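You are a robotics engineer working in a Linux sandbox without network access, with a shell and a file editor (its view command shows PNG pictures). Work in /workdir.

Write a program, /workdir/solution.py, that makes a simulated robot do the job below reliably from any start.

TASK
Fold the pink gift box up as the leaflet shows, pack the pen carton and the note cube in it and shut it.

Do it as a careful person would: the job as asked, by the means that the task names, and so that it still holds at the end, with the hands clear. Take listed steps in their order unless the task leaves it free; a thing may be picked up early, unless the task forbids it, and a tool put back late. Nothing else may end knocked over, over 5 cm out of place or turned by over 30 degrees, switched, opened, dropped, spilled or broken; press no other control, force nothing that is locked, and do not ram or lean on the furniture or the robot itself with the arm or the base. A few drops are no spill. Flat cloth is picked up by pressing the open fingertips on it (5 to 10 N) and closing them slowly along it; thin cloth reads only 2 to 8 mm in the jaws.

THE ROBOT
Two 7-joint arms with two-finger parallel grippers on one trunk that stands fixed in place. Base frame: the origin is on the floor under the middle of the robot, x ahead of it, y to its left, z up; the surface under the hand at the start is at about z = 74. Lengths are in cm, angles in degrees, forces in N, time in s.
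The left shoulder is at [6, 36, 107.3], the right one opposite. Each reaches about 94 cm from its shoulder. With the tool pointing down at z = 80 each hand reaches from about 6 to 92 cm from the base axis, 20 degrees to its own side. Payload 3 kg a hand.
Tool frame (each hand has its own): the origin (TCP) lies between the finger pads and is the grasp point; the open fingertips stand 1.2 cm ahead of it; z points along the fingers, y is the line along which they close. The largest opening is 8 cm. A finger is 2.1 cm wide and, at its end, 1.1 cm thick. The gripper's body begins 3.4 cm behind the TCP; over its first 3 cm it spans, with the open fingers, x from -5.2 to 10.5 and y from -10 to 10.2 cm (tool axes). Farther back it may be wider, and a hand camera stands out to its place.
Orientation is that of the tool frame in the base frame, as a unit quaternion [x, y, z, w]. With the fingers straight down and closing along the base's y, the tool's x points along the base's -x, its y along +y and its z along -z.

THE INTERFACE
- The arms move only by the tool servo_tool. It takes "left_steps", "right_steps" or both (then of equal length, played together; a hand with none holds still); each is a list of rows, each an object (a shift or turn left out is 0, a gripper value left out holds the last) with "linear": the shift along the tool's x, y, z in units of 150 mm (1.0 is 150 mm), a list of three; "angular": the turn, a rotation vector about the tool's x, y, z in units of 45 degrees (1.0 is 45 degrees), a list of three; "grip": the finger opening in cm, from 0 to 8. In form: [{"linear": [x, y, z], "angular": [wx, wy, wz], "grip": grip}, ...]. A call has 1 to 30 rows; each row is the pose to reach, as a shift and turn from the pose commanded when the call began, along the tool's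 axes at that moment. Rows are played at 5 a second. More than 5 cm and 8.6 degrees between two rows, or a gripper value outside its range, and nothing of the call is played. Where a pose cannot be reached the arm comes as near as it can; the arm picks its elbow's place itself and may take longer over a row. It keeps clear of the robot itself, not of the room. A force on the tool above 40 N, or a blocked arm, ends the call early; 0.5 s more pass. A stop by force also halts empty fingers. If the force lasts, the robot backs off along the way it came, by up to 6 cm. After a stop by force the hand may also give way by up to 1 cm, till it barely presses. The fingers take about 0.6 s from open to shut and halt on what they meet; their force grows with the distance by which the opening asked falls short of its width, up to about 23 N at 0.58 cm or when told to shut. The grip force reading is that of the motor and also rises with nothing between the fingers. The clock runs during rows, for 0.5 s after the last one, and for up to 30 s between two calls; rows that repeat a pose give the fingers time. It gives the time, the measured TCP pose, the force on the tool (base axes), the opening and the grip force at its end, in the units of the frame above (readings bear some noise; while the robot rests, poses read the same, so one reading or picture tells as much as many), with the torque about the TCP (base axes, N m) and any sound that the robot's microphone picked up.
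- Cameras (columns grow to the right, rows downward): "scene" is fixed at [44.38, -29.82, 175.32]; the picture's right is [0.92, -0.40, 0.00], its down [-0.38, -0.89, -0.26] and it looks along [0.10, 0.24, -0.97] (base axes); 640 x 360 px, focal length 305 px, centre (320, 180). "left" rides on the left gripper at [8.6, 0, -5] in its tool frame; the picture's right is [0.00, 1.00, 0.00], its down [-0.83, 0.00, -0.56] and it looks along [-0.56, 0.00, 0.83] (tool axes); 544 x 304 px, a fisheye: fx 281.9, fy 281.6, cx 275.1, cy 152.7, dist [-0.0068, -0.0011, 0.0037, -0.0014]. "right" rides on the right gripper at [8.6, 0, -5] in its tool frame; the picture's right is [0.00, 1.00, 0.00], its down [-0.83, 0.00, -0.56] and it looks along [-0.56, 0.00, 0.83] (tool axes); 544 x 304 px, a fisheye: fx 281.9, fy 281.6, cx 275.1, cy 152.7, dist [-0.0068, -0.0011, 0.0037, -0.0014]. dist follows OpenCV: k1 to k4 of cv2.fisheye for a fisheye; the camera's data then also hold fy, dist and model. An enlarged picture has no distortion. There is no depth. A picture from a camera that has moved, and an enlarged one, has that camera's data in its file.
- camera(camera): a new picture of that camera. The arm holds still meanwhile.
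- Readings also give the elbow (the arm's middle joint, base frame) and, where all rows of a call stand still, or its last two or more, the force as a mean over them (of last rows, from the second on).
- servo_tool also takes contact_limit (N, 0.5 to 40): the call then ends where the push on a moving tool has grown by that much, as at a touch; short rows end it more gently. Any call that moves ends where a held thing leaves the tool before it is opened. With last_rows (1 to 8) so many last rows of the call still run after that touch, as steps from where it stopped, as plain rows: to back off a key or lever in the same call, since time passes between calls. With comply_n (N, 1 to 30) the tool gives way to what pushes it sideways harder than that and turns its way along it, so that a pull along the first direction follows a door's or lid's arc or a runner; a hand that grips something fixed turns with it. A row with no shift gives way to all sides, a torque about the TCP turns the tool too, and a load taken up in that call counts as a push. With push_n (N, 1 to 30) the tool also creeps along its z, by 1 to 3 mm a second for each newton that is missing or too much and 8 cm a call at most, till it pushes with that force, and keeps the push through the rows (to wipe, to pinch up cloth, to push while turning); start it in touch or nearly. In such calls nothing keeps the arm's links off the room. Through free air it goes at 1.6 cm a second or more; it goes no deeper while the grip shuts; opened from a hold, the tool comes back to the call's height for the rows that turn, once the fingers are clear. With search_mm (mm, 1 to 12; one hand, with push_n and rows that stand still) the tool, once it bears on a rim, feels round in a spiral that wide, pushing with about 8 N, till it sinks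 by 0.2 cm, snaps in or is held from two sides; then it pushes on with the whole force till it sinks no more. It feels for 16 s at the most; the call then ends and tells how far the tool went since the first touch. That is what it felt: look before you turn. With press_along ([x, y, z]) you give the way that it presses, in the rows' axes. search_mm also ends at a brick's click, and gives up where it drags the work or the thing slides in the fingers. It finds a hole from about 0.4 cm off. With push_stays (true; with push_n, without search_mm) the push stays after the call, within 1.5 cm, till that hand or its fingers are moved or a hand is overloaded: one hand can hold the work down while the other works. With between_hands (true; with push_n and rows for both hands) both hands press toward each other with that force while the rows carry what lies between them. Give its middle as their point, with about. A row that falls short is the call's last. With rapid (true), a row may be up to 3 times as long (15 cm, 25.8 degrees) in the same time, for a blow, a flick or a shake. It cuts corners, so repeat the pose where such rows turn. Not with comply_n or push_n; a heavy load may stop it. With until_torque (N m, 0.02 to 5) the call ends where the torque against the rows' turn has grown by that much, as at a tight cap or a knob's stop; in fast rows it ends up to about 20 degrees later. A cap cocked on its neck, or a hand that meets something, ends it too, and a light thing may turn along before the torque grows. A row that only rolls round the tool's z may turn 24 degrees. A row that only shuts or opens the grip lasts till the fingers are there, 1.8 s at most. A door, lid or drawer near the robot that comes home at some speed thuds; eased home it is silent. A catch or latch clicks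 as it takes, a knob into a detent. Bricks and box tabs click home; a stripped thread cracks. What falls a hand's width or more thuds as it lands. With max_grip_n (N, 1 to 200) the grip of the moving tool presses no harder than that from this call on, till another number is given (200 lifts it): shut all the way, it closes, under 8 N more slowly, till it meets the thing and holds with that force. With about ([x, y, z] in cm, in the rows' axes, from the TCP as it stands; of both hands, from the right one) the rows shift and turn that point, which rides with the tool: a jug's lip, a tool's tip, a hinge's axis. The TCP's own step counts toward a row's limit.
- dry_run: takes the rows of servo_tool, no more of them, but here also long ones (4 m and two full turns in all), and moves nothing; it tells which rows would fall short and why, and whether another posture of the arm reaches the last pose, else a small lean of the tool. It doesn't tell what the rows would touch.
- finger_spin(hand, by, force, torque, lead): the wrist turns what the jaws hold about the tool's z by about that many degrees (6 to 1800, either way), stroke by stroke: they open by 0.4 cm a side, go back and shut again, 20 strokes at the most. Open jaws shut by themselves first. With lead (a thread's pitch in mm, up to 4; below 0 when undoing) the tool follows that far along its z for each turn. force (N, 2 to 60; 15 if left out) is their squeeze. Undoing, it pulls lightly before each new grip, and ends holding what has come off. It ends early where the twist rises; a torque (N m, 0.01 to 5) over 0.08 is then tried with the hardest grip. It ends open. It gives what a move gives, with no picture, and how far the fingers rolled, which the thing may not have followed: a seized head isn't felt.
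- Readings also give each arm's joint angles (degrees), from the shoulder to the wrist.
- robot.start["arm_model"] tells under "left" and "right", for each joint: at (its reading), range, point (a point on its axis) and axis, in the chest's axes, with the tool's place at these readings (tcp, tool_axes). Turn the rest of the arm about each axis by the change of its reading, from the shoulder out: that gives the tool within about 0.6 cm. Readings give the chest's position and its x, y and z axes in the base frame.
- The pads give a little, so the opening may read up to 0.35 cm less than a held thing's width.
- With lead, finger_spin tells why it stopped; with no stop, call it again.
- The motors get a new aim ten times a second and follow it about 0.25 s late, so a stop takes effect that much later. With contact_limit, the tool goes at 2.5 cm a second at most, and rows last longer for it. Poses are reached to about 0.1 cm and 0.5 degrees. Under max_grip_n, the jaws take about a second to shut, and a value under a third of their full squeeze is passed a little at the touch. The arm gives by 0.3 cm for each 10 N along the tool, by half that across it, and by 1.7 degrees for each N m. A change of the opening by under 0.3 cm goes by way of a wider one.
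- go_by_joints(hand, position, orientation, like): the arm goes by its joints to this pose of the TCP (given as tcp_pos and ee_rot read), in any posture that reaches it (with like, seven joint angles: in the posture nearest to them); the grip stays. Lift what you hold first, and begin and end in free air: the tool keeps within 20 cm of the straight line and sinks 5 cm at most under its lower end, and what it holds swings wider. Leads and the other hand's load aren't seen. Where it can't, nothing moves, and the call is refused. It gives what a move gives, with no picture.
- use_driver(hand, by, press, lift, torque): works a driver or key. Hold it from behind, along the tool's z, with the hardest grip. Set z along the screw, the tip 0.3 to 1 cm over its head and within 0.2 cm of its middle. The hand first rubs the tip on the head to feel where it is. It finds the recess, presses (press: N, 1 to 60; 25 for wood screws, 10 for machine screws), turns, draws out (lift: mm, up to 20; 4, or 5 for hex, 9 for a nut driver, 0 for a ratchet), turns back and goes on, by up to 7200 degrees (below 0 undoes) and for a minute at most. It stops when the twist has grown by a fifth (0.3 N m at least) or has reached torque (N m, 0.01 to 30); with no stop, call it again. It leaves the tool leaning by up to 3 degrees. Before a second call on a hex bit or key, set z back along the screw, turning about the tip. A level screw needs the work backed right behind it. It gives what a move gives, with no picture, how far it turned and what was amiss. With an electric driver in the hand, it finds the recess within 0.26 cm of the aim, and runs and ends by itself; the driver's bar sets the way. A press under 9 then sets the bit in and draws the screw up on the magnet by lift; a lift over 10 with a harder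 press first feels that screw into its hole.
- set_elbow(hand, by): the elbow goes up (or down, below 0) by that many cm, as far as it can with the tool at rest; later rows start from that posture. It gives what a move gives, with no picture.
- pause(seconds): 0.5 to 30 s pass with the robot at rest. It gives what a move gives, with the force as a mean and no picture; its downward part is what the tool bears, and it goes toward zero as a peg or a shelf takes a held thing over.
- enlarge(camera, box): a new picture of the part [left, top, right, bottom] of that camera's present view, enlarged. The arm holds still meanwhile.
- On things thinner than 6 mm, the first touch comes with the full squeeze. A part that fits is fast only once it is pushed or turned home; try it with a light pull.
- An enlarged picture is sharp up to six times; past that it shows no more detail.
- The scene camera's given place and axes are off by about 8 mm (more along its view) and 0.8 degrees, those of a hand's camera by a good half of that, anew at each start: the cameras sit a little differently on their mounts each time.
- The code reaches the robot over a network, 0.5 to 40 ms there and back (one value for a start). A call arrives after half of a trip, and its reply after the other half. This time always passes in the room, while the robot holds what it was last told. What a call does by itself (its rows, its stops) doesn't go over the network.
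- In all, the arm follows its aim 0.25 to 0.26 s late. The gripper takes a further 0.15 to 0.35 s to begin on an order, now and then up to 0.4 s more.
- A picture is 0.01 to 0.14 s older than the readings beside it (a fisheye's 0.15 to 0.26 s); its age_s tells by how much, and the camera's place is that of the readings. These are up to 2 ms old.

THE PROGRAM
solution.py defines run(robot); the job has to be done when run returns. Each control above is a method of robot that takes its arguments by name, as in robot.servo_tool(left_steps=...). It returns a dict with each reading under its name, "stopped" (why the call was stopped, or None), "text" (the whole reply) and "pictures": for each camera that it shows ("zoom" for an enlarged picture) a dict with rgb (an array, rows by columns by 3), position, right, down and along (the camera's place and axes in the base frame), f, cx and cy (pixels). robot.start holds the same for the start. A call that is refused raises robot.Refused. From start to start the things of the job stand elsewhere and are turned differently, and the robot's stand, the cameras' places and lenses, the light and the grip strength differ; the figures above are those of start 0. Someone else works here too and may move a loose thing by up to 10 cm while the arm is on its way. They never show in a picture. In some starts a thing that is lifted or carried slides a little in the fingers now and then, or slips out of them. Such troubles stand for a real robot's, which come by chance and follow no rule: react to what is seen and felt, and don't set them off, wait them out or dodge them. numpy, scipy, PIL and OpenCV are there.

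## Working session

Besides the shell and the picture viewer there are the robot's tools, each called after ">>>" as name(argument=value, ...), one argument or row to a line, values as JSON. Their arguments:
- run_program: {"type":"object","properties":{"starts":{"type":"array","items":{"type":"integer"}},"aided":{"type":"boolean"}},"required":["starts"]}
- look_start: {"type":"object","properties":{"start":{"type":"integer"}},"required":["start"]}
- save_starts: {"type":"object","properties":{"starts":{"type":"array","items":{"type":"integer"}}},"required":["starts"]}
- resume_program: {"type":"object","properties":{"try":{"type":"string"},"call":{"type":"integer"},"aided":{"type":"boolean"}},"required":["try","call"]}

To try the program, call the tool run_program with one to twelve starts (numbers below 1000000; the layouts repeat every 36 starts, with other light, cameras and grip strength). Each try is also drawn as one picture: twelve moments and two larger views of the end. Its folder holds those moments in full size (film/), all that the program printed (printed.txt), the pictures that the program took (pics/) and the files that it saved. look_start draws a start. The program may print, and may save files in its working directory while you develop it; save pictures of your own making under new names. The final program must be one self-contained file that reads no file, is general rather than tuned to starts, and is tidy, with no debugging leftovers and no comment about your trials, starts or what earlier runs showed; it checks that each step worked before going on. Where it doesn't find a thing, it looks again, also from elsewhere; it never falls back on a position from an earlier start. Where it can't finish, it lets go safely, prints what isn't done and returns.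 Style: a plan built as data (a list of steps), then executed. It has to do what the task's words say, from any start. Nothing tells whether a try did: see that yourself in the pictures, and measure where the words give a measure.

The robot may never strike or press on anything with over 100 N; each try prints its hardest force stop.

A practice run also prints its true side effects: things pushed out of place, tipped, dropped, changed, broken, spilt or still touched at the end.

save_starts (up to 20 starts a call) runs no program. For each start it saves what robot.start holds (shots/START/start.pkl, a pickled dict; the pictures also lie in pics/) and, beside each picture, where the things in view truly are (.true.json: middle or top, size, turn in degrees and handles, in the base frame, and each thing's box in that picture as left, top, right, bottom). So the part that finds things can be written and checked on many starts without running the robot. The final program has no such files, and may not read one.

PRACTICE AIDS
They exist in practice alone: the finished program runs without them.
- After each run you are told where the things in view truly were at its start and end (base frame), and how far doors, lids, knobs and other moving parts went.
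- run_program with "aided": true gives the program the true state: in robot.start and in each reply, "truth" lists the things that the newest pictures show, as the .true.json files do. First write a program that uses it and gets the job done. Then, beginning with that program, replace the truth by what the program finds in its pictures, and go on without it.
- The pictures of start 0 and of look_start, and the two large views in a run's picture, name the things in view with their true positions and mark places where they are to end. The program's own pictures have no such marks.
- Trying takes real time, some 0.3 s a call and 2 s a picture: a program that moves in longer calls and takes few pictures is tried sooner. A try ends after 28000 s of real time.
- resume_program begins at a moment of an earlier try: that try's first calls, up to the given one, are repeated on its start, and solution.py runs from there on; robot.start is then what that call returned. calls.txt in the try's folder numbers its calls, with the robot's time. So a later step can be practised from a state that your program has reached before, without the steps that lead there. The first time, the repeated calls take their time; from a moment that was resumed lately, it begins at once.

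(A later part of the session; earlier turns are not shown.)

>>> run_program(
  starts=[30,16,35,23,31,12],
  aided=true,
)

```text
start 30: the program ran to its end; ended at 136 s after 79 calls; force stops 0; side effects: desk set front is still touched; picture: runs/080_start30/film.png
truly, at the start (base frame, cm): pink gift box middle [39.9, 9.7, 74.1], turned -99.0 degrees; pen carton middle [51.0, 39.9, 74.8], turned 87.0 degrees; pink gift box inside top [40.3, 9.6, 74.3], turned -99.0 degrees; note cube middle [50.2, -28.3, 75.2], turned -79.0 degrees; pink gift box left inner wall middle [42.7, 28.2, 74.1], turned to 0.0 degrees (shut 90.0, open 0.0); pink gift box left wall top middle [42.2, 25.2, 74.1], turned to 0.0 degrees (shut 90.0, open 0.0); pink gift box right lid wing middle [55.4, -3.5, 74.1], turned to 0.0 degrees (shut 90.0, open 0.0); pink gift box left back ear middle [50.1, 20.4, 74.1], turned to 0.0 degrees (shut 90.0, open 0.0); pink gift box left outer wall middle [41.8, 22.2, 74.1], turned to -0.0 degrees (shut 90.0, open 0.0); pink gift box right back ear middle [46.5, -3.5, 74.1], turned to 0.0 degrees (shut 90.0, open 0.0); pink gift box left lid wing middle [58.6, 17.7, 74.1], turned to 0.0 degrees (shut 90.0, open 0.0); pink gift box left front ear middle [33.3, 22.9, 74.1], turned to -0.0 degrees (shut 90.0, open 0.0); pink gift box right inner wall middle [37.1, -8.8, 74.1], turned to 0.0 degrees (shut 90.0, open 0.0); pink gift box right wall top middle [37.6, -5.8, 74.1], turned to 0.0 degrees (shut 90.0, open 0.0); pink gift box right outer wall middle [38.0, -2.8, 74.1], turned to -0.0 degrees (shut 90.0, open 0.0); pink gift box lid middle [56.9, 7.1, 74.1], turned to -0.0 degrees (shut 90.0, open 0.0)
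truly, at the end (base frame, cm): pink gift box middle [41.6, 5.9, 74.2], turned -90.0 degrees; pen carton middle [50.5, 44.5, 74.8], turned 0.0 degrees; pink gift box inside top [42.0, 5.9, 74.3], turned -90.0 degrees; note cube middle [50.3, -33.0, 75.2], turned -90.0 degrees; pink gift box right front ear middle [34.5, -6.2, 76.5], turned to 0.0 degrees (shut 90.0, open 0.0); pink gift box front wall middle [34.4, 5.9, 76.5], turned to 61.5 degrees (shut 90.0, open 0.0); pink gift box right outer wall middle [41.6, -6.7, 74.2], turned to 0.2 degrees (shut 90.0, open 0.0); pink gift box right wall top middle [41.6, -9.8, 74.2], turned to -0.0 degrees (shut 90.0, open 0.0); pink gift box right inner wall middle [41.6, -12.8, 74.2], turned to 0.0 degrees (shut 90.0, open 0.0); pink gift box right back ear middle [50.1, -6.1, 74.2], turned to 0.1 degrees (shut 90.0, open 0.0); pink gift box back wall middle [50.2, 6.0, 74.2], turned to -0.0 degrees (shut 90.0, open 0.0); pink gift box left front ear middle [34.4, 18.0, 76.5], turned to 0.0 degrees (shut 90.0, open 0.0); pink gift box left inner wall middle [41.5, 24.6, 74.2], turned to 0.1 degrees (shut 90.0, open 0.0); pink gift box left wall top middle [41.5, 21.6, 74.2], turned to -0.0 degrees (shut 90.0, open 0.0); pink gift box left outer wall middle [41.5, 18.5, 74.2], turned to 0.0 degrees (shut 90.0, open 0.0); pink gift box left back ear middle [50.1, 18.1, 74.2], turned to 0.0 degrees (shut 90.0, open 0.0)
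truly, parts that move: pink gift box left inner wall turns from 90 (shut) to 0 (open) degrees: 0 at the start, 0 to 0.1 on the way, 0.1 at the end; pink gift box left wall top turns from 90 (shut) to 0 (open) degrees: 0 at the start, -0.1 to 0 on the way, -0 at the end; pink gift box right lid wing turns from 90 (shut) to 0 (open) degrees: 0 at the start, 0 to 0.1 on the way, 0.1 at the end; pink gift box left back ear turns from 90 (shut) to 0 (open) degrees: 0 at the start, 0 to 0 on the way, 0 at the end; pink gift box left outer wall turns from 90 (shut) to 0 (open) degrees: -0 at the start, -0 to 0.1 on the way, 0 at the end; pink gift box right back ear turns from 90 (shut) to 0 (open) degrees: 0 at the start, 0 to 0.1 on the way, 0.1 at the end; pink gift box left lid wing turns from 90 (shut) to 0 (open) degrees: 0 at the start, 0 to 0 on the way, 0 at the end; pink gift box left front ear turns from 90 (shut) to 0 (open) degrees: -0 at the start, -0 to -0 on the way, 0 at the end

start 16: the program ran to its end; ended at 135 s after 81 calls; force stops 0; side effects: desk set front is still touched; picture: runs/080_start16/film.png
truly, at the start (base frame, cm): pink gift box middle [42.7, 9.3, 74.1], turned -73.0 degrees; pen carton middle [42.4, 43.0, 74.8], turned -42.0 degrees; pink gift box inside top [43.1, 9.4, 74.3], turned -73.0 degrees; note cube middle [43.3, -17.3, 75.2], turned 49.0 degrees; pink gift box right inner wall middle [48.1, -8.6, 74.1], turned to 0.0 degrees (shut 90.0, open 0.0); pink gift box right wall top middle [47.3, -5.7, 74.1], turned to 0.0 degrees (shut 90.0, open 0.0); pink gift box right outer wall middle [46.4, -2.8, 74.1], turned to -0.0 degrees (shut 90.0, open 0.0); pink gift box right back ear middle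 [54.4, 0.2, 74.1], turned to 0.0 degrees (shut 90.0, open 0.0); pink gift box left lid wing middle [56.1, 24.5, 74.1], turned to 0.0 degrees (shut 90.0, open 0.0); pink gift box left back ear middle [47.3, 23.3, 74.1], turned to 0.0 degrees (shut 90.0, open 0.0); pink gift box right front ear middle [38.1, -4.8, 74.1], turned to -0.0 degrees (shut 90.0, open 0.0); pink gift box right lid wing middle [62.4, 4.0, 74.1], turned to 0.0 degrees (shut 90.0, open 0.0); pink gift box left inner wall middle [37.3, 27.2, 74.1], turned to 0.0 degrees (shut 90.0, open 0.0); pink gift box left wall top middle [38.1, 24.3, 74.1], turned to 0.0 degrees (shut 90.0, open 0.0); hook ticket middle [60.6, 65.0, 77.0], turned -90.0 degrees; pink gift box left outer wall middle [39.0, 21.3, 74.1], turned to -0.0 degrees (shut 90.0, open 0.0)
truly, at the end (base frame, cm): pink gift box middle [43.7, 1.0, 74.3], turned -90.0 degrees; pen carton middle [57.4, 48.5, 74.8], turned 0.0 degrees; pink gift box inside top [44.1, 1.0, 74.4], turned -90.0 degrees; note cube middle [40.9, -38.0, 75.2], turned 1.0 degrees; pink gift box right front ear middle [36.6, -11.1, 76.7], turned to 0.0 degrees (shut 90.0, open 0.0); pink gift box front wall middle [36.5, 1.0, 76.8], turned to 60.9 degrees (shut 90.0, open 0.0); pink gift box right outer wall middle [43.7, -11.6, 74.3], turned to 0.1 degrees (shut 90.0, open 0.0); pink gift box right wall top middle [43.7, -14.7, 74.3], turned to -0.0 degrees (shut 90.0, open 0.0); pink gift box right inner wall middle [43.7, -17.7, 74.3], turned to 0.0 degrees (shut 90.0, open 0.0); pink gift box right back ear middle [52.2, -11.0, 74.2], turned to 0.1 degrees (shut 90.0, open 0.0); pink gift box back wall middle [52.4, 1.0, 74.2], turned to 0.8 degrees (shut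 90.0, open 0.0); pink gift box left front ear middle [36.6, 13.1, 76.7], turned to 0.0 degrees (shut 90.0, open 0.0); pink gift box left inner wall middle [43.7, 19.8, 74.3], turned to 0.0 degrees (shut 90.0, open 0.0); pink gift box left outer wall middle [43.7, 13.6, 74.3], turned to 0.1 degrees (shut 90.0, open 0.0); pink gift box left wall top middle [43.7, 16.7, 74.3], turned to 0.1 degrees (shut 90.0, open 0.0); pink gift box right lid wing middle [61.0, -9.7, 74.2], turned to 0.1 degrees (shut 90.0, open 0.0)
truly, parts that move: pink gift box right inner wall turns from 90 (shut) to 0 (open) degrees: 0 at the start, 0 to 0 on the way, 0 at the end; pink gift box right wall top turns from 90 (shut) to 0 (open) degrees: 0 at the start, 0 to 0 on the way, -0 at the end; pink gift box right outer wall turns from 90 (shut) to 0 (open) degrees: -0 at the start, -0 to 0.1 on the way, 0.1 at the end; pink gift box right back ear turns from 90 (shut) to 0 (open) degrees: 0 at the start, 0 to 0.1 on the way, 0.1 at the end; pink gift box left lid wing turns from 90 (shut) to 0 (open) degrees: 0 at the start, 0 to 0 on the way, 0 at the end; pink gift box left back ear turns from 90 (shut) to 0 (open) degrees: 0 at the start, 0 to 0.2 on the way, 0.2 at the end; pink gift box right front ear turns from 90 (shut) to 0 (open) degrees: -0 at the start, -0 to -0 on the way, 0 at the end; pink gift box right lid wing turns from 90 (shut) to 0 (open) degrees: 0 at the start, 0 to 0.1 on the way, 0.1 at the end

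start 35: the program ran to its end; ended at 140 s after 83 calls; force stops 0; side effects: desk set front is still touched; picture: runs/080_start35/film.png
truly, at the start (base frame, cm): pink gift box middle [46.3, 7.2, 74.1], turned -55.0 degrees; pen carton middle [44.6, 39.0, 74.8], turned -176.0 degrees; pink gift box inside top [46.6, 7.4, 74.3], turned -55.0 degrees; note cube middle [42.3, -15.6, 75.2], turned -54.0 degrees; pink gift box right inner wall middle [57.0, -8.2, 74.1], turned to 0.0 degrees (shut 90.0, open 0.0); pink gift box left lid wing middle [54.3, 25.9, 74.1], turned to 0.0 degrees (shut 90.0, open 0.0); pink gift box right wall top middle [55.2, -5.7, 74.1], turned to 0.0 degrees (shut 90.0, open 0.0); pink gift box left back ear middle [46.3, 22.0, 74.1], turned to 0.0 degrees (shut 90.0, open 0.0); leaflet middle [81.3, -43.5, 87.3], turned -74.0 degrees; pink gift box right outer wall middle [53.5, -3.1, 74.1], turned to -0.0 degrees (shut 90.0, open 0.0); pink gift box lid middle [60.3, 17.0, 74.1], turned to -0.0 degrees (shut 90.0, open 0.0); pink gift box right back ear middle [60.2, 2.2, 74.1], turned to 0.0 degrees (shut 90.0, open 0.0); pink gift box tuck flap middle [67.0, 21.7, 74.1], turned to -0.0 degrees (shut 90.0, open 0.0); pink gift box right front ear middle [46.2, -7.6, 74.1], turned to -0.0 degrees (shut 90.0, open 0.0); pink gift box left inner wall middle [35.5, 22.5, 74.1], turned to 0.0 degrees (shut 90.0, open 0.0); pink gift box left wall top middle [37.3, 20.1, 74.1], turned to 0.0 degrees (shut 90.0, open 0.0)
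truly, at the end (base frame, cm): pink gift box middle [41.6, 1.4, 74.2], turned -90.0 degrees; pen carton middle [44.7, 39.8, 74.8], turned -180.0 degrees; pink gift box inside top [42.0, 1.4, 74.4], turned -90.0 degrees; note cube middle [38.1, -37.5, 75.2], turned -90.0 degrees; pink gift box right front ear middle [34.5, -10.7, 76.6], turned to 0.0 degrees (shut 90.0, open 0.0); pink gift box front wall middle [34.4, 1.4, 76.7], turned to 61.0 degrees (shut 90.0, open 0.0); pink gift box right outer wall middle [41.7, -11.2, 74.2], turned to 0.3 degrees (shut 90.0, open 0.0); pink gift box right wall top middle [41.7, -14.3, 74.3], turned to -0.1 degrees (shut 90.0, open 0.0); pink gift box right inner wall middle [41.7, -17.3, 74.3], turned to 0.1 degrees (shut 90.0, open 0.0); pink gift box right back ear middle [50.2, -10.7, 74.2], turned to 0.3 degrees (shut 90.0, open 0.0); pink gift box back wall middle [50.3, 1.4, 74.2], turned to 0.7 degrees (shut 90.0, open 0.0); pink gift box left front ear middle [34.5, 13.4, 76.6], turned to 0.0 degrees (shut 90.0, open 0.0); pink gift box left inner wall middle [41.6, 20.1, 74.2], turned to 0.0 degrees (shut 90.0, open 0.0); pink gift box left wall top middle [41.6, 17.1, 74.2], turned to 0.0 degrees (shut 90.0, open 0.0); pink gift box left outer wall middle [41.6, 14.0, 74.2], turned to 0.0 degrees (shut 90.0, open 0.0); pink gift box left back ear middle [50.1, 13.5, 74.2], turned to 0.0 degrees (shut 90.0, open 0.0)
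truly, parts that move: pink gift box right inner wall turns from 90 (shut) to 0 (open) degrees: 0 at the start, 0 to 0.1 on the way, 0.1 at the end; pink gift box left lid wing turns from 90 (shut) to 0 (open) degrees: 0 at the start, 0 to 0 on the way, 0 at the end; pink gift box right wall top turns from 90 (shut) to 0 (open) degrees: 0 at the start, -0.1 to 0 on the way, -0.1 at the end; pink gift box left back ear turns from 90 (shut) to 0 (open) degrees: 0 at the start, 0 to 0.1 on the way, 0 at the end; pink gift box right outer wall turns from 90 (shut) to 0 (open) degrees: -0 at the start, -0 to 0.3 on the way, 0.3 at the end; pink gift box lid turns from 90 (shut) to 0 (open) degrees: -0 at the start, -0 to -0 on the way, -0 at the end; pink gift box right back ear turns from 90 (shut) to 0 (open) degrees: 0 at the start, 0 to 0.3 on the way, 0.3 at the end; pink gift box tuck flap turns from 90 (shut) to 0 (open) degrees: -0 at the start, -0 to -0 on the way, -0 at the end

start 23: the program ran to its end; ended at 119 s after 60 calls; force stops 0; side effects: desk set front is still touched; picture: runs/080_start23/film.png
truly, at the start (base frame, cm): pink gift box middle [50.6, -5.6, 74.1], turned -134.0 degrees; pen carton middle [64.1, 22.5, 74.8], turned -65.0 degrees; pink gift box inside top [50.9, -5.8, 74.3], turned -134.0 degrees; note cube middle [48.8, -41.4, 75.2], turned -161.0 degrees; pink gift box right back ear middle [48.2, -20.2, 74.1], turned to 0.0 degrees (shut 90.0, open 0.0); pink gift box left front ear middle [52.9, 9.1, 74.1], turned to -0.0 degrees (shut 90.0, open 0.0); pink gift box right inner wall middle [37.5, -18.9, 74.1], turned to 0.0 degrees (shut 90.0, open 0.0); pink gift box right lid wing middle [55.5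, -25.3, 74.1], turned to 0.0 degrees (shut 90.0, open 0.0); pink gift box right wall top middle [39.6, -16.8, 74.1], turned to 0.0 degrees (shut 90.0, open 0.0); pink gift box right outer wall middle [41.8, -14.6, 74.1], turned to -0.0 degrees (shut 90.0, open 0.0); pink gift box left wall top middle [61.5, 5.7, 74.1], turned to 0.0 degrees (shut 90.0, open 0.0); pink gift box left outer wall middle [59.4, 3.5, 74.1], turned to -0.0 degrees (shut 90.0, open 0.0); pink gift box left inner wall middle [63.7, 7.8, 74.1], turned to 0.0 degrees (shut 90.0, open 0.0); pink gift box front wall middle [44.4, 0.5, 74.1], turned to 0.0 degrees (shut 90.0, open 0.0); pink gift box back wall middle [56.8, -11.6, 74.1], turned to -0.0 degrees (shut 90.0, open 0.0); pink gift box lid middle [62.9, -17.5, 74.1], turned to -0.0 degrees (shut 90.0, open 0.0)
truly, at the end (base frame, cm): pink gift box middle [47.1, -0.3, 74.2], turned -90.0 degrees; pen carton middle [73.9, 26.0, 74.8], turned -90.0 degrees; pink gift box inside top [47.5, -0.3, 74.4], turned -90.0 degrees; note cube middle [48.8, -41.4, 75.2], turned -161.0 degrees; pink gift box right front ear middle [39.9, -12.4, 76.6], turned to 0.0 degrees (shut 90.0, open 0.0); pink gift box front wall middle [39.9, -0.3, 76.7], turned to 60.9 degrees (shut 90.0, open 0.0); pink gift box right outer wall middle [47.0, -12.9, 74.2], turned to 0.0 degrees (shut 90.0, open 0.0); pink gift box right wall top middle [47.0, -16.0, 74.2], turned to -0.0 degrees (shut 90.0, open 0.0); pink gift box right inner wall middle [47.0, -19.1, 74.2], turned to -0.0 degrees (shut 90.0, open 0.0); pink gift box right back ear middle [55.6, -12.5, 74.2], turned to 0.1 degrees (shut 90.0, open 0.0); pink gift box back wall middle [55.8, -0.4,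 74.2], turned to 0.6 degrees (shut 90.0, open 0.0); pink gift box left wall top middle [47.2, 15.3, 74.2], turned to -0.1 degrees (shut 90.0, open 0.0); pink gift box left inner wall middle [47.2, 18.4, 74.3], turned to 0.1 degrees (shut 90.0, open 0.0); pink gift box left outer wall middle [47.2, 12.3, 74.2], turned to 0.2 degrees (shut 90.0, open 0.0); pink gift box left front ear middle [40.0, 11.8, 76.6], turned to 0.0 degrees (shut 90.0, open 0.0); pink gift box left back ear middle [55.7, 11.7, 74.2], turned to 0.2 degrees (shut 90.0, open 0.0)
truly, parts that move: pink gift box right back ear turns from 90 (shut) to 0 (open) degrees: 0 at the start, 0 to 0.1 on the way, 0.1 at the end; pink gift box left front ear turns from 90 (shut) to 0 (open) degrees: -0 at the start, -0 to -0 on the way, 0 at the end; pink gift box right inner wall turns from 90 (shut) to 0 (open) degrees: 0 at the start, 0 to 0 on the way, -0 at the end; pink gift box right lid wing turns from 90 (shut) to 0 (open) degrees: 0 at the start, 0 to 0.1 on the way, 0.1 at the end; pink gift box right wall top turns from 90 (shut) to 0 (open) degrees: 0 at the start, 0 to 0 on the way, -0 at the end; pink gift box right outer wall turns from 90 (shut) to 0 (open) degrees: -0 at the start, -0 to -0 on the way, 0 at the end; pink gift box left wall top turns from 90 (shut) to 0 (open) degrees: 0 at the start, -0.1 to 0 on the way, -0.1 at the end; pink gift box left outer wall turns from 90 (shut) to 0 (open) degrees: -0 at the start, -0 to 0.2 on the way, 0.2 at the end

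start 31: the program ran to its end; ended at 135 s after 78 calls; force stops 0; side effects: desk set front is still touched; picture: runs/080_start31/film.png
truly, at the start (base frame, cm): pink gift box middle [60.9, -3.5, 74.1], turned -81.0 degrees; pen carton middle [75.2, 21.3, 74.8], turned -19.0 degrees; pink gift box inside top [61.3, -3.4, 74.3], turned -81.0 degrees; note cube middle [85.9, -19.0, 75.2], turned 11.0 degrees; pink gift box right inner wall middle [63.8, -22.0, 74.1], turned to 0.0 degrees (shut 90.0, open 0.0); pink gift box right wall top middle [63.3, -19.0, 74.1], turned to 0.0 degrees (shut 90.0, open 0.0); pink gift box right outer wall middle [62.8, -15.9, 74.1], turned to -0.0 degrees (shut 90.0, open 0.0); pink gift box right front ear middle [54.3, -16.8, 74.1], turned to -0.0 degrees (shut 90.0, open 0.0); pink gift box right back ear middle [71.2, -14.1, 74.1], turned to 0.0 degrees (shut 90.0, open 0.0); pink gift box left inner wall middle [58.0, 15.0, 74.1], turned to 0.0 degrees (shut 90.0, open 0.0); pink gift box left wall top middle [58.4, 12.0, 74.1], turned to 0.0 degrees (shut 90.0, open 0.0); pink gift box left front ear middle [50.6, 7.1, 74.1], turned to -0.0 degrees (shut 90.0, open 0.0); pink gift box left outer wall middle [58.9, 9.0, 74.1], turned to -0.0 degrees (shut 90.0, open 0.0); pink gift box front wall middle [52.4, -4.8, 74.1], turned to 0.0 degrees (shut 90.0, open 0.0); pink gift box right lid wing middle [79.6, -11.4, 74.1], turned to 0.0 degrees (shut 90.0, open 0.0); pink gift box back wall middle [69.4, -2.1, 74.1], turned to -0.0 degrees (shut 90.0, open 0.0)
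truly, at the end (base frame, cm): pink gift box middle [54.8, -0.3, 74.2], turned -90.0 degrees; pen carton middle [75.4, 26.0, 74.8], turned -90.0 degrees; pink gift box inside top [55.2, -0.3, 74.4], turned -90.0 degrees; note cube middle [80.9, -22.7, 75.2], turned 0.0 degrees; pink gift box right front ear middle [47.7, -12.4, 76.5], turned to 0.0 degrees (shut 90.0, open 0.0); pink gift box front wall middle [47.6, -0.3, 76.7], turned to 61.8 degrees (shut 90.0, open 0.0); pink gift box right outer wall middle [54.9, -12.9, 74.2], turned to 0.3 degrees (shut 90.0, open 0.0); pink gift box right wall top middle [54.9, -16.0, 74.2], turned to -0.0 degrees (shut 90.0, open 0.0); pink gift box right inner wall middle [54.9, -19.0, 74.2], turned to 0.1 degrees (shut 90.0, open 0.0); pink gift box right back ear middle [63.4, -12.3, 74.2], turned to 0.3 degrees (shut 90.0, open 0.0); pink gift box back wall middle [63.5, -0.2, 74.2], turned to 0.4 degrees (shut 90.0, open 0.0); pink gift box left front ear middle [47.6, 11.8, 76.6], turned to 0.0 degrees (shut 90.0, open 0.0); pink gift box left inner wall middle [54.8, 18.4, 74.3], turned to 0.0 degrees (shut 90.0, open 0.0); pink gift box left outer wall middle [54.8, 12.3, 74.3], turned to 0.1 degrees (shut 90.0, open 0.0); pink gift box left wall top middle [54.8, 15.4, 74.3], turned to -0.0 degrees (shut 90.0, open 0.0); pink gift box left back ear middle [63.3, 11.9, 74.2], turned to 0.0 degrees (shut 90.0, open 0.0)
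truly, parts that move: pink gift box right inner wall turns from 90 (shut) to 0 (open) degrees: 0 at the start, 0 to 0.1 on the way, 0.1 at the end; pink gift box right wall top turns from 90 (shut) to 0 (open) degrees: 0 at the start, 0 to 0 on the way, -0 at the end; pink gift box right outer wall turns from 90 (shut) to 0 (open) degrees: -0 at the start, -0 to 0.3 on the way, 0.3 at the end; pink gift box right front ear turns from 90 (shut) to 0 (open) degrees: -0 at the start, -0 to -0 on the way, 0 at the end; pink gift box right back ear turns from 90 (shut) to 0 (open) degrees: 0 at the start, 0 to 0.3 on the way, 0.3 at the end; pink gift box left inner wall turns from 90 (shut) to 0 (open) degrees: 0 at the start, 0 to 0 on the way, 0 at the end; pink gift box left wall top turns from 90 (shut) to 0 (open) degrees: 0 at the start, 0 to 0 on the way, -0 at the end; pink gift box left front ear turns from 90 (shut) to 0 (open) degrees: -0 at the start, -0 to -0 on the way, 0 at the end

start 12: the program ran to its end; ended at 127 s after 67 calls; force stops 0; side effects: desk set front is still touched; picture: runs/080_start12/film.png
truly, at the start (base frame, cm): pink gift box middle [58.7, 15.3, 74.1], turned -85.0 degrees; pen carton middle [61.6, 46.7, 74.8], turned -111.0 degrees; pink gift box inside top [59.1, 15.3, 74.3], turned -85.0 degrees; note cube middle [74.3, -12.8, 75.2], turned 143.0 degrees; pink gift box left inner wall middle [57.0, 33.9, 74.1], turned to 0.0 degrees (shut 90.0, open 0.0); pink gift box left wall top middle [57.3, 30.9, 74.1], turned to 0.0 degrees (shut 90.0, open 0.0); pink gift box left front ear middle [49.1, 26.6, 74.1], turned to -0.0 degrees (shut 90.0, open 0.0); pink gift box left outer wall middle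 [57.6, 27.8, 74.1], turned to -0.0 degrees (shut 90.0, open 0.0); pink gift box right inner wall middle [60.4, -3.3, 74.1], turned to 0.0 degrees (shut 90.0, open 0.0); pink gift box right back ear middle [68.3, 4.0, 74.1], turned to 0.0 degrees (shut 90.0, open 0.0); pink gift box right wall top middle [60.2, -0.3, 74.1], turned to 0.0 degrees (shut 90.0, open 0.0); pink gift box right outer wall middle [59.9, 2.7, 74.1], turned to -0.0 degrees (shut 90.0, open 0.0); pink gift box right lid wing middle [76.9, 6.2, 74.1], turned to 0.0 degrees (shut 90.0, open 0.0); pink gift box left back ear middle [66.1, 28.1, 74.1], turned to 0.0 degrees (shut 90.0, open 0.0); pink gift box right front ear middle [51.4, 2.5, 74.1], turned to -0.0 degrees (shut 90.0, open 0.0); pink gift box front wall middle [50.1, 14.5, 74.1], turned to 0.0 degrees (shut 90.0, open 0.0)
truly, at the end (base frame, cm): pink gift box middle [51.0, 5.2, 74.1], turned -90.0 degrees; pen carton middle [61.4, 47.1, 74.8], turned -180.0 degrees; pink gift box inside top [51.4, 5.2, 74.3], turned -90.0 degrees; note cube middle [70.8, -23.2, 75.2], turned 90.0 degrees; pink gift box right front ear middle [43.9, -6.9, 76.5], turned to 0.0 degrees (shut 90.0, open 0.0); pink gift box front wall middle [43.8, 5.2, 76.5], turned to 61.5 degrees (shut 90.0, open 0.0); pink gift box right outer wall middle [51.1, -7.4, 74.2], turned to 0.1 degrees (shut 90.0, open 0.0); pink gift box right wall top middle [51.1, -10.5, 74.2], turned to -0.1 degrees (shut 90.0, open 0.0); pink gift box right inner wall middle [51.1, -13.5, 74.2], turned to 0.2 degrees (shut 90.0, open 0.0); pink gift box right back ear middle [59.6, -6.8, 74.2], turned to 0.1 degrees (shut 90.0, open 0.0); pink gift box back wall middle [59.6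, 5.3, 74.2], turned to -0.0 degrees (shut 90.0, open 0.0); pink gift box left front ear middle [43.7, 17.3, 76.5], turned to 0.0 degrees (shut 90.0, open 0.0); pink gift box left outer wall middle [50.9, 17.8, 74.2], turned to 0.1 degrees (shut 90.0, open 0.0); pink gift box left inner wall middle [50.8, 23.9, 74.2], turned to -0.0 degrees (shut 90.0, open 0.0); pink gift box left wall top middle [50.8, 20.9, 74.2], turned to -0.0 degrees (shut 90.0, open 0.0); pink gift box left back ear middle [59.4, 17.4, 74.2], turned to 1.1 degrees (shut 90.0, open 0.0)
truly, parts that move: pink gift box left inner wall turns from 90 (shut) to 0 (open) degrees: 0 at the start, 0 to 0 on the way, -0 at the end; pink gift box left wall top turns from 90 (shut) to 0 (open) degrees: 0 at the start, 0 to 0 on the way, -0 at the end; pink gift box left front ear turns from 90 (shut) to 0 (open) degrees: -0 at the start, -0 to -0 on the way, 0 at the end; pink gift box left outer wall turns from 90 (shut) to 0 (open) degrees: -0 at the start, -0 to 0.1 on the way, 0.1 at the end; pink gift box right inner wall turns from 90 (shut) to 0 (open) degrees: 0 at the start, 0 to 0.2 on the way, 0.2 at the end; pink gift box right back ear turns from 90 (shut) to 0 (open) degrees: 0 at the start, 0 to 0.1 on the way, 0.1 at the end; pink gift box right wall top turns from 90 (shut) to 0 (open) degrees: 0 at the start, -0.1 to 0 on the way, -0.1 at the end; pink gift box right outer wall turns from 90 (shut) to 0 (open) degrees: -0 at the start, -0 to 0.1 on the way, 0.1 at the end
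```

```bash
cd /workdir; dev/s.sh 6; for d in runs/080*; do echo $d; sed -n '/^== 4/,$p' $d/log.txt | grep -E 'fw=|front' | grep -v == | cut -c1-120 | head -4; grep joints $d/jlog.txt | tail -1; python3 dev/cap.py $d | tr '\n' ' '; echo; done
```

```text
runs/080_start12
== 0 look over the table after call 0 t=0 box(58.7, 15.3, -85.0, 0) 
   places [[53.2, 5.5], [50.8, 5.5], [55.0, 5.5]]
== 4 lift the front wall after call 46 t=76.6 box(53.1, 7.9, -83.0, 0) lbe=1
== END 67 127.5 box(51.0, 5.2, -90.0, 0) fw=62 lbe=1
runs/080_start16
== 0 look over the table after call 0 t=0 box(42.7, 9.3, -73.0, 0) 
   places [[38.5, 1.0], [43.5, 1.0], [50.5, 1.0]]
== 4 lift the front wall after call 59 t=87.3 box(38.1, 5.1, -89.0, 0) 
== END 80 134.6 box(43.7, 1.0, -90.0, 1) bw=1 fw=61
runs/080_start23
== 0 look over the table after call 0 t=0 box(50.6, -5.6, -134.0, 0) 
   places [[42.6, 0.0], [47.0, 0.0], [55.0, 0.0]]
== 4 lift the front wall after call 39 t=67.7 box(43.1, -9.2, -91.0, 0) 
== END 60 119.1 box(47.1, -0.4, -90.0, 1) bw=1 fw=61
runs/080_start30
== 0 look over the table after call 0 t=0 box(39.9, 9.7, -99.0, 0) 
   places [[37.4, 6.0], [41.5, 6.0], [48.5, 6.0]]
== 4 lift the front wall after call 57 t=87.3 box(37.3, 7.2, -90.0, 0) 
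== END 78 135.8 box(41.6, 5.9, -90.0, 0) fw=62
runs/080_start31
== 0 look over the table after call 0 t=0 box(60.9, -3.5, -81.0, 0) 
   places [[57.2, 0.0], [54.8, 0.0], [56.2, 0.0]]
== 4 lift the front wall after call 57 t=85.4 box(57.2, -1.2, -90.0, 0) 
== END 78 134.9 box(54.8, -0.3, -90.0, 0) fw=62
runs/080_start35
== 0 look over the table after call 0 t=0 box(46.3, 7.2, -55.0, 0) 
   places [[38.5, 1.5], [41.5, 1.5], [48.5, 1.5]]
== 4 lift the front wall after call 62 t=91.9 box(38.3, 3.0, -89.0, 0) 
== END 83 139.9 box(41.6, 1.4, -90.0, 1) bw=1 fw=61
runs/080_start12
  #53 [lF[-1 0 17]] r(0.1,-9.9,1.9) F[1 -2 -3] g3.03 fw=38
  #54 [lF[0 0 15]] r(-0.1,-9.3,2.5) g3.03 fw=51
  #55 [lF[-1 1 15]] r(-0.0,-12.9,4.0) g3.03 fw=48
    fit_box [53.1 7.8 -83.2] err [-0.1 0 -0.2] share 0.81 {'front': 51}
60 l [-12, 4, 16, 136, -2, 40, -79] 0.0 r [-43, 32, 81, 146, -120, 36, 34] 0.1 go_by_joints
runs/080_start12 gaps     limits  
runs/080_start16
  #66 [lF[-3 0 17]] r(-0.0,-9.9,1.9) F[1 -2 -4] g2.98 box(38.2, 5.0, -89.0, 1) fw=36
  #67 [lF[-3 1 15]] r(-0.0,-9.3,2.5) g3.0 box(38.2, 5.0, -89.0, 0) fw=48
  #68 [lF[-3 1 15]] r(-0.1,-13.0,4.0) g3.0 fw=46
    fit_box [38.1 4.9 -89.1] err [-0.1 -0.1 -0.1] share 0.84 {'front': 48}
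runs/080_start16 gaps     limits  
runs/080_start23
  #46 [lF[-3 -2 17]] r(-0.0,-10.1,1.9) F[1 -2 -5] g3.04 box(43.2, -9.3, -91.0, 1) fw=35
  #47 [lF[-1 1 15]] r(-0.1,-9.3,2.4) g2.99 box(43.3, -9.3, -91.0, 0) fw=47
    fit_box [43.1 -9.1 -91] err [-0.1 0.1 0] share 0.79 {'front': 45}
    fit_box [43.1 -9.1 -91] err [-0.1 0.1 0] share 0.79 {'front': 45}
53 l [21, 1, 4, 140, 0, 39, -66] 0.1 r [24, -22, 8, 172, -139, 12, 77] 0.1 go_by_joints
runs/080_start23 gaps     limits 5r:J4=2#53 
runs/080_start30
  #64 [lF[-3 -2 19]] r(-0.0,-10.2,2.0) F[0 -3 -4] g3.0 fw=36
  #65 [lF[-1 -2 22]] r(0.0,-9.5,2.5) g3.0 fw=45
    fit_box [37.4 7.1 -89.8] err [-0.1 0 0.2] share 0.86 {'front': 47}
    fit_box [37.4 7.1 -89.8] err [-0.1 0 0.2] share 0.86 {'front': 47}
runs/080_start30 gaps     limits  
runs/080_start31
  #64 [lF[1 -1 17]] r(-0.1,-10.3,1.9) F[0 -3 -4] g2.99 box(57.4, -1.2, -90.0, 2) bw=2 fw=29
  #65 [lF[1 2 12]] r(-0.1,-9.6,2.5) g2.99 box(57.5, -1.2, -90.0, 0) bw=0 fw=45
    fit_box [57.3 -1.2 -89.8] err [-0.1 0 0.2] share 0.83 {'front': 46}
    fit_box [57.3 -1.2 -89.8] err [-0.1 0 0.2] share 0.83 {'front': 46}
71 l [-1, 17, 14, 119, -6, 45, -74] 0.0 r [-58, 28, 84, 150, -125, 32, 38] 0.0 go_by_joints
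runs/080_start31 gaps     limits  
runs/080_start35
  #69 [lF[-3 -1 18]] r(0.1,-10.1,2.0) F[-1 -1 -5] g2.99 fw=39
  #70 [lF[-2 0 19]] r(-0.1,-9.5,2.6) g2.99 fw=49
  #71 [lF[-3 0 17]] r(-0.2,-13.0,4.2) g2.99 fw=46
    fit_box [38.2 2.9 -89] err [-0.1 -0.1 0] share 0.84 {'front': 49}
76 l [19, -14, -7, 158, -3, 36, -75] 0.0 r [27, -16, 28, 166, -103, 16, 61] 0.1 go_by_joints
runs/080_start35 gaps 4:3.8(black/cam#68)    limits 2r:J4=4#31 
```

```bash
cd /workdir; ls; wc -l src/*.py; cat dev/b.sh; cat src/z_plan.py
```

```text
__pycache__
dev
pics
runs
shots
solution.py
src
start0
  148 src/a_model.py
  201 src/b_vision.py
  187 src/c_arms.py
  365 src/d_job.py
  379 src/e_fold.py
  218 src/f_close.py
   65 src/z_plan.py
 1563 total
#!/bin/bash
# build solution.py = src/* + dev tail + stdin ; "final" = no tail
cd /workdir
if [ "$1" = final ]; then cat src/*.py > solution.py; else cat src/*.py dev/tail.py - > solution.py; fi
python3 -m py_compile solution.py


# ---------------------------------------------------------------- the plan

PLAN = [
    ("look over the table", survey),
    ("set the pen carton aside", set_aside, PEN),
    ("set the note cube aside", set_aside, CUBE),
    ("slide the flat box to the table's edge", slide_to_edge),
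    ("lift the front wall", break_front_crease),
    ("carry the box onto the table", carry_blank_in),
    ("bend the back crease", break_back_crease),
    ("stand the front wall up", set_front_wall),
    ("stand the back wall up", set_back_wall),
    ("hold the box with the right hand", hold_box, RIGHT, 7, 12, 2.4),
    ("fold the left ears in", fold_ears, LEFT),
    ("raise the left side", raise_side, LEFT, 73),
    ("fold the left inner wall over", fold_inner_wall, LEFT, 73),
    ("hold the back wall upright", steady_lid, RIGHT),
    ("lock the left side", lock_side, LEFT),
    ("let go of the back wall", leave_lid, RIGHT),
    ("look at the box", measure_afresh),
    ("hold the box with the left hand", hold_box, LEFT, 7, 12, 2.4),
    ("fold the right ears in", fold_ears, RIGHT),
    ("press the right ears home", press_ears_home, RIGHT),
    ("raise the right side", raise_side, RIGHT, 85),
    ("fold the right inner wall over", fold_inner_wall, RIGHT, 85),
    ("lock the right side", lock_side, RIGHT),
    ("fold the right wing", fold_wing, RIGHT),
    ("let go of the box", release_box),
    ("hold the box with the right hand", hold_box, RIGHT, 1.6, 7, 3.2),
    ("fold the left wing", fold_wing, LEFT),
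    ("fold the tuck flap", fold_flap),
    ("let go of the box", release_box),
    ("pack the pen carton", pack, PEN),
    ("pack the note cube", pack, CUBE),
    ("shut the lid", shut_lid),
]


def let_go_safely(job):
    """Set down what is carried, open the jaws and draw both hands back."""
    arms = job.arms
    for side in SIDES:
        with suppress(Failed, job.robot.Refused):
            if arms.holds(side) and arms.gap(side) > 3:
                arms.move(side, arms.shifted(side, (0, 0, TABLE - arms.aim[side].tip[2])), speed=1, contact_limit=5)
            arms.grip(side, arms.gap(side) + 2)
        with suppress(Failed, job.robot.Refused):
            back = arms.aim[side].turn.apply([0, 0, -7])
            arms.move(side, arms.shifted(side, back), arms.shifted(side, back + (0, 0, 12)), speed=2)


def run(robot):
    job = Job(robot)
    for number, (title, step, *details) in enumerate(PLAN):
        try:
            step(job, *details)
            require(job.anchor is None or job.anchor.holds(), "the front wall has slipped from the fingers")
        except (Failed, robot.Refused) as trouble:
            let_go_safely(job)
            print(f"Could not {title}: {trouble}.")
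            print("Not done:", "; ".join(entry[0] for entry in PLAN[number:]))
            return
    print("The box is folded, packed and shut.")
```

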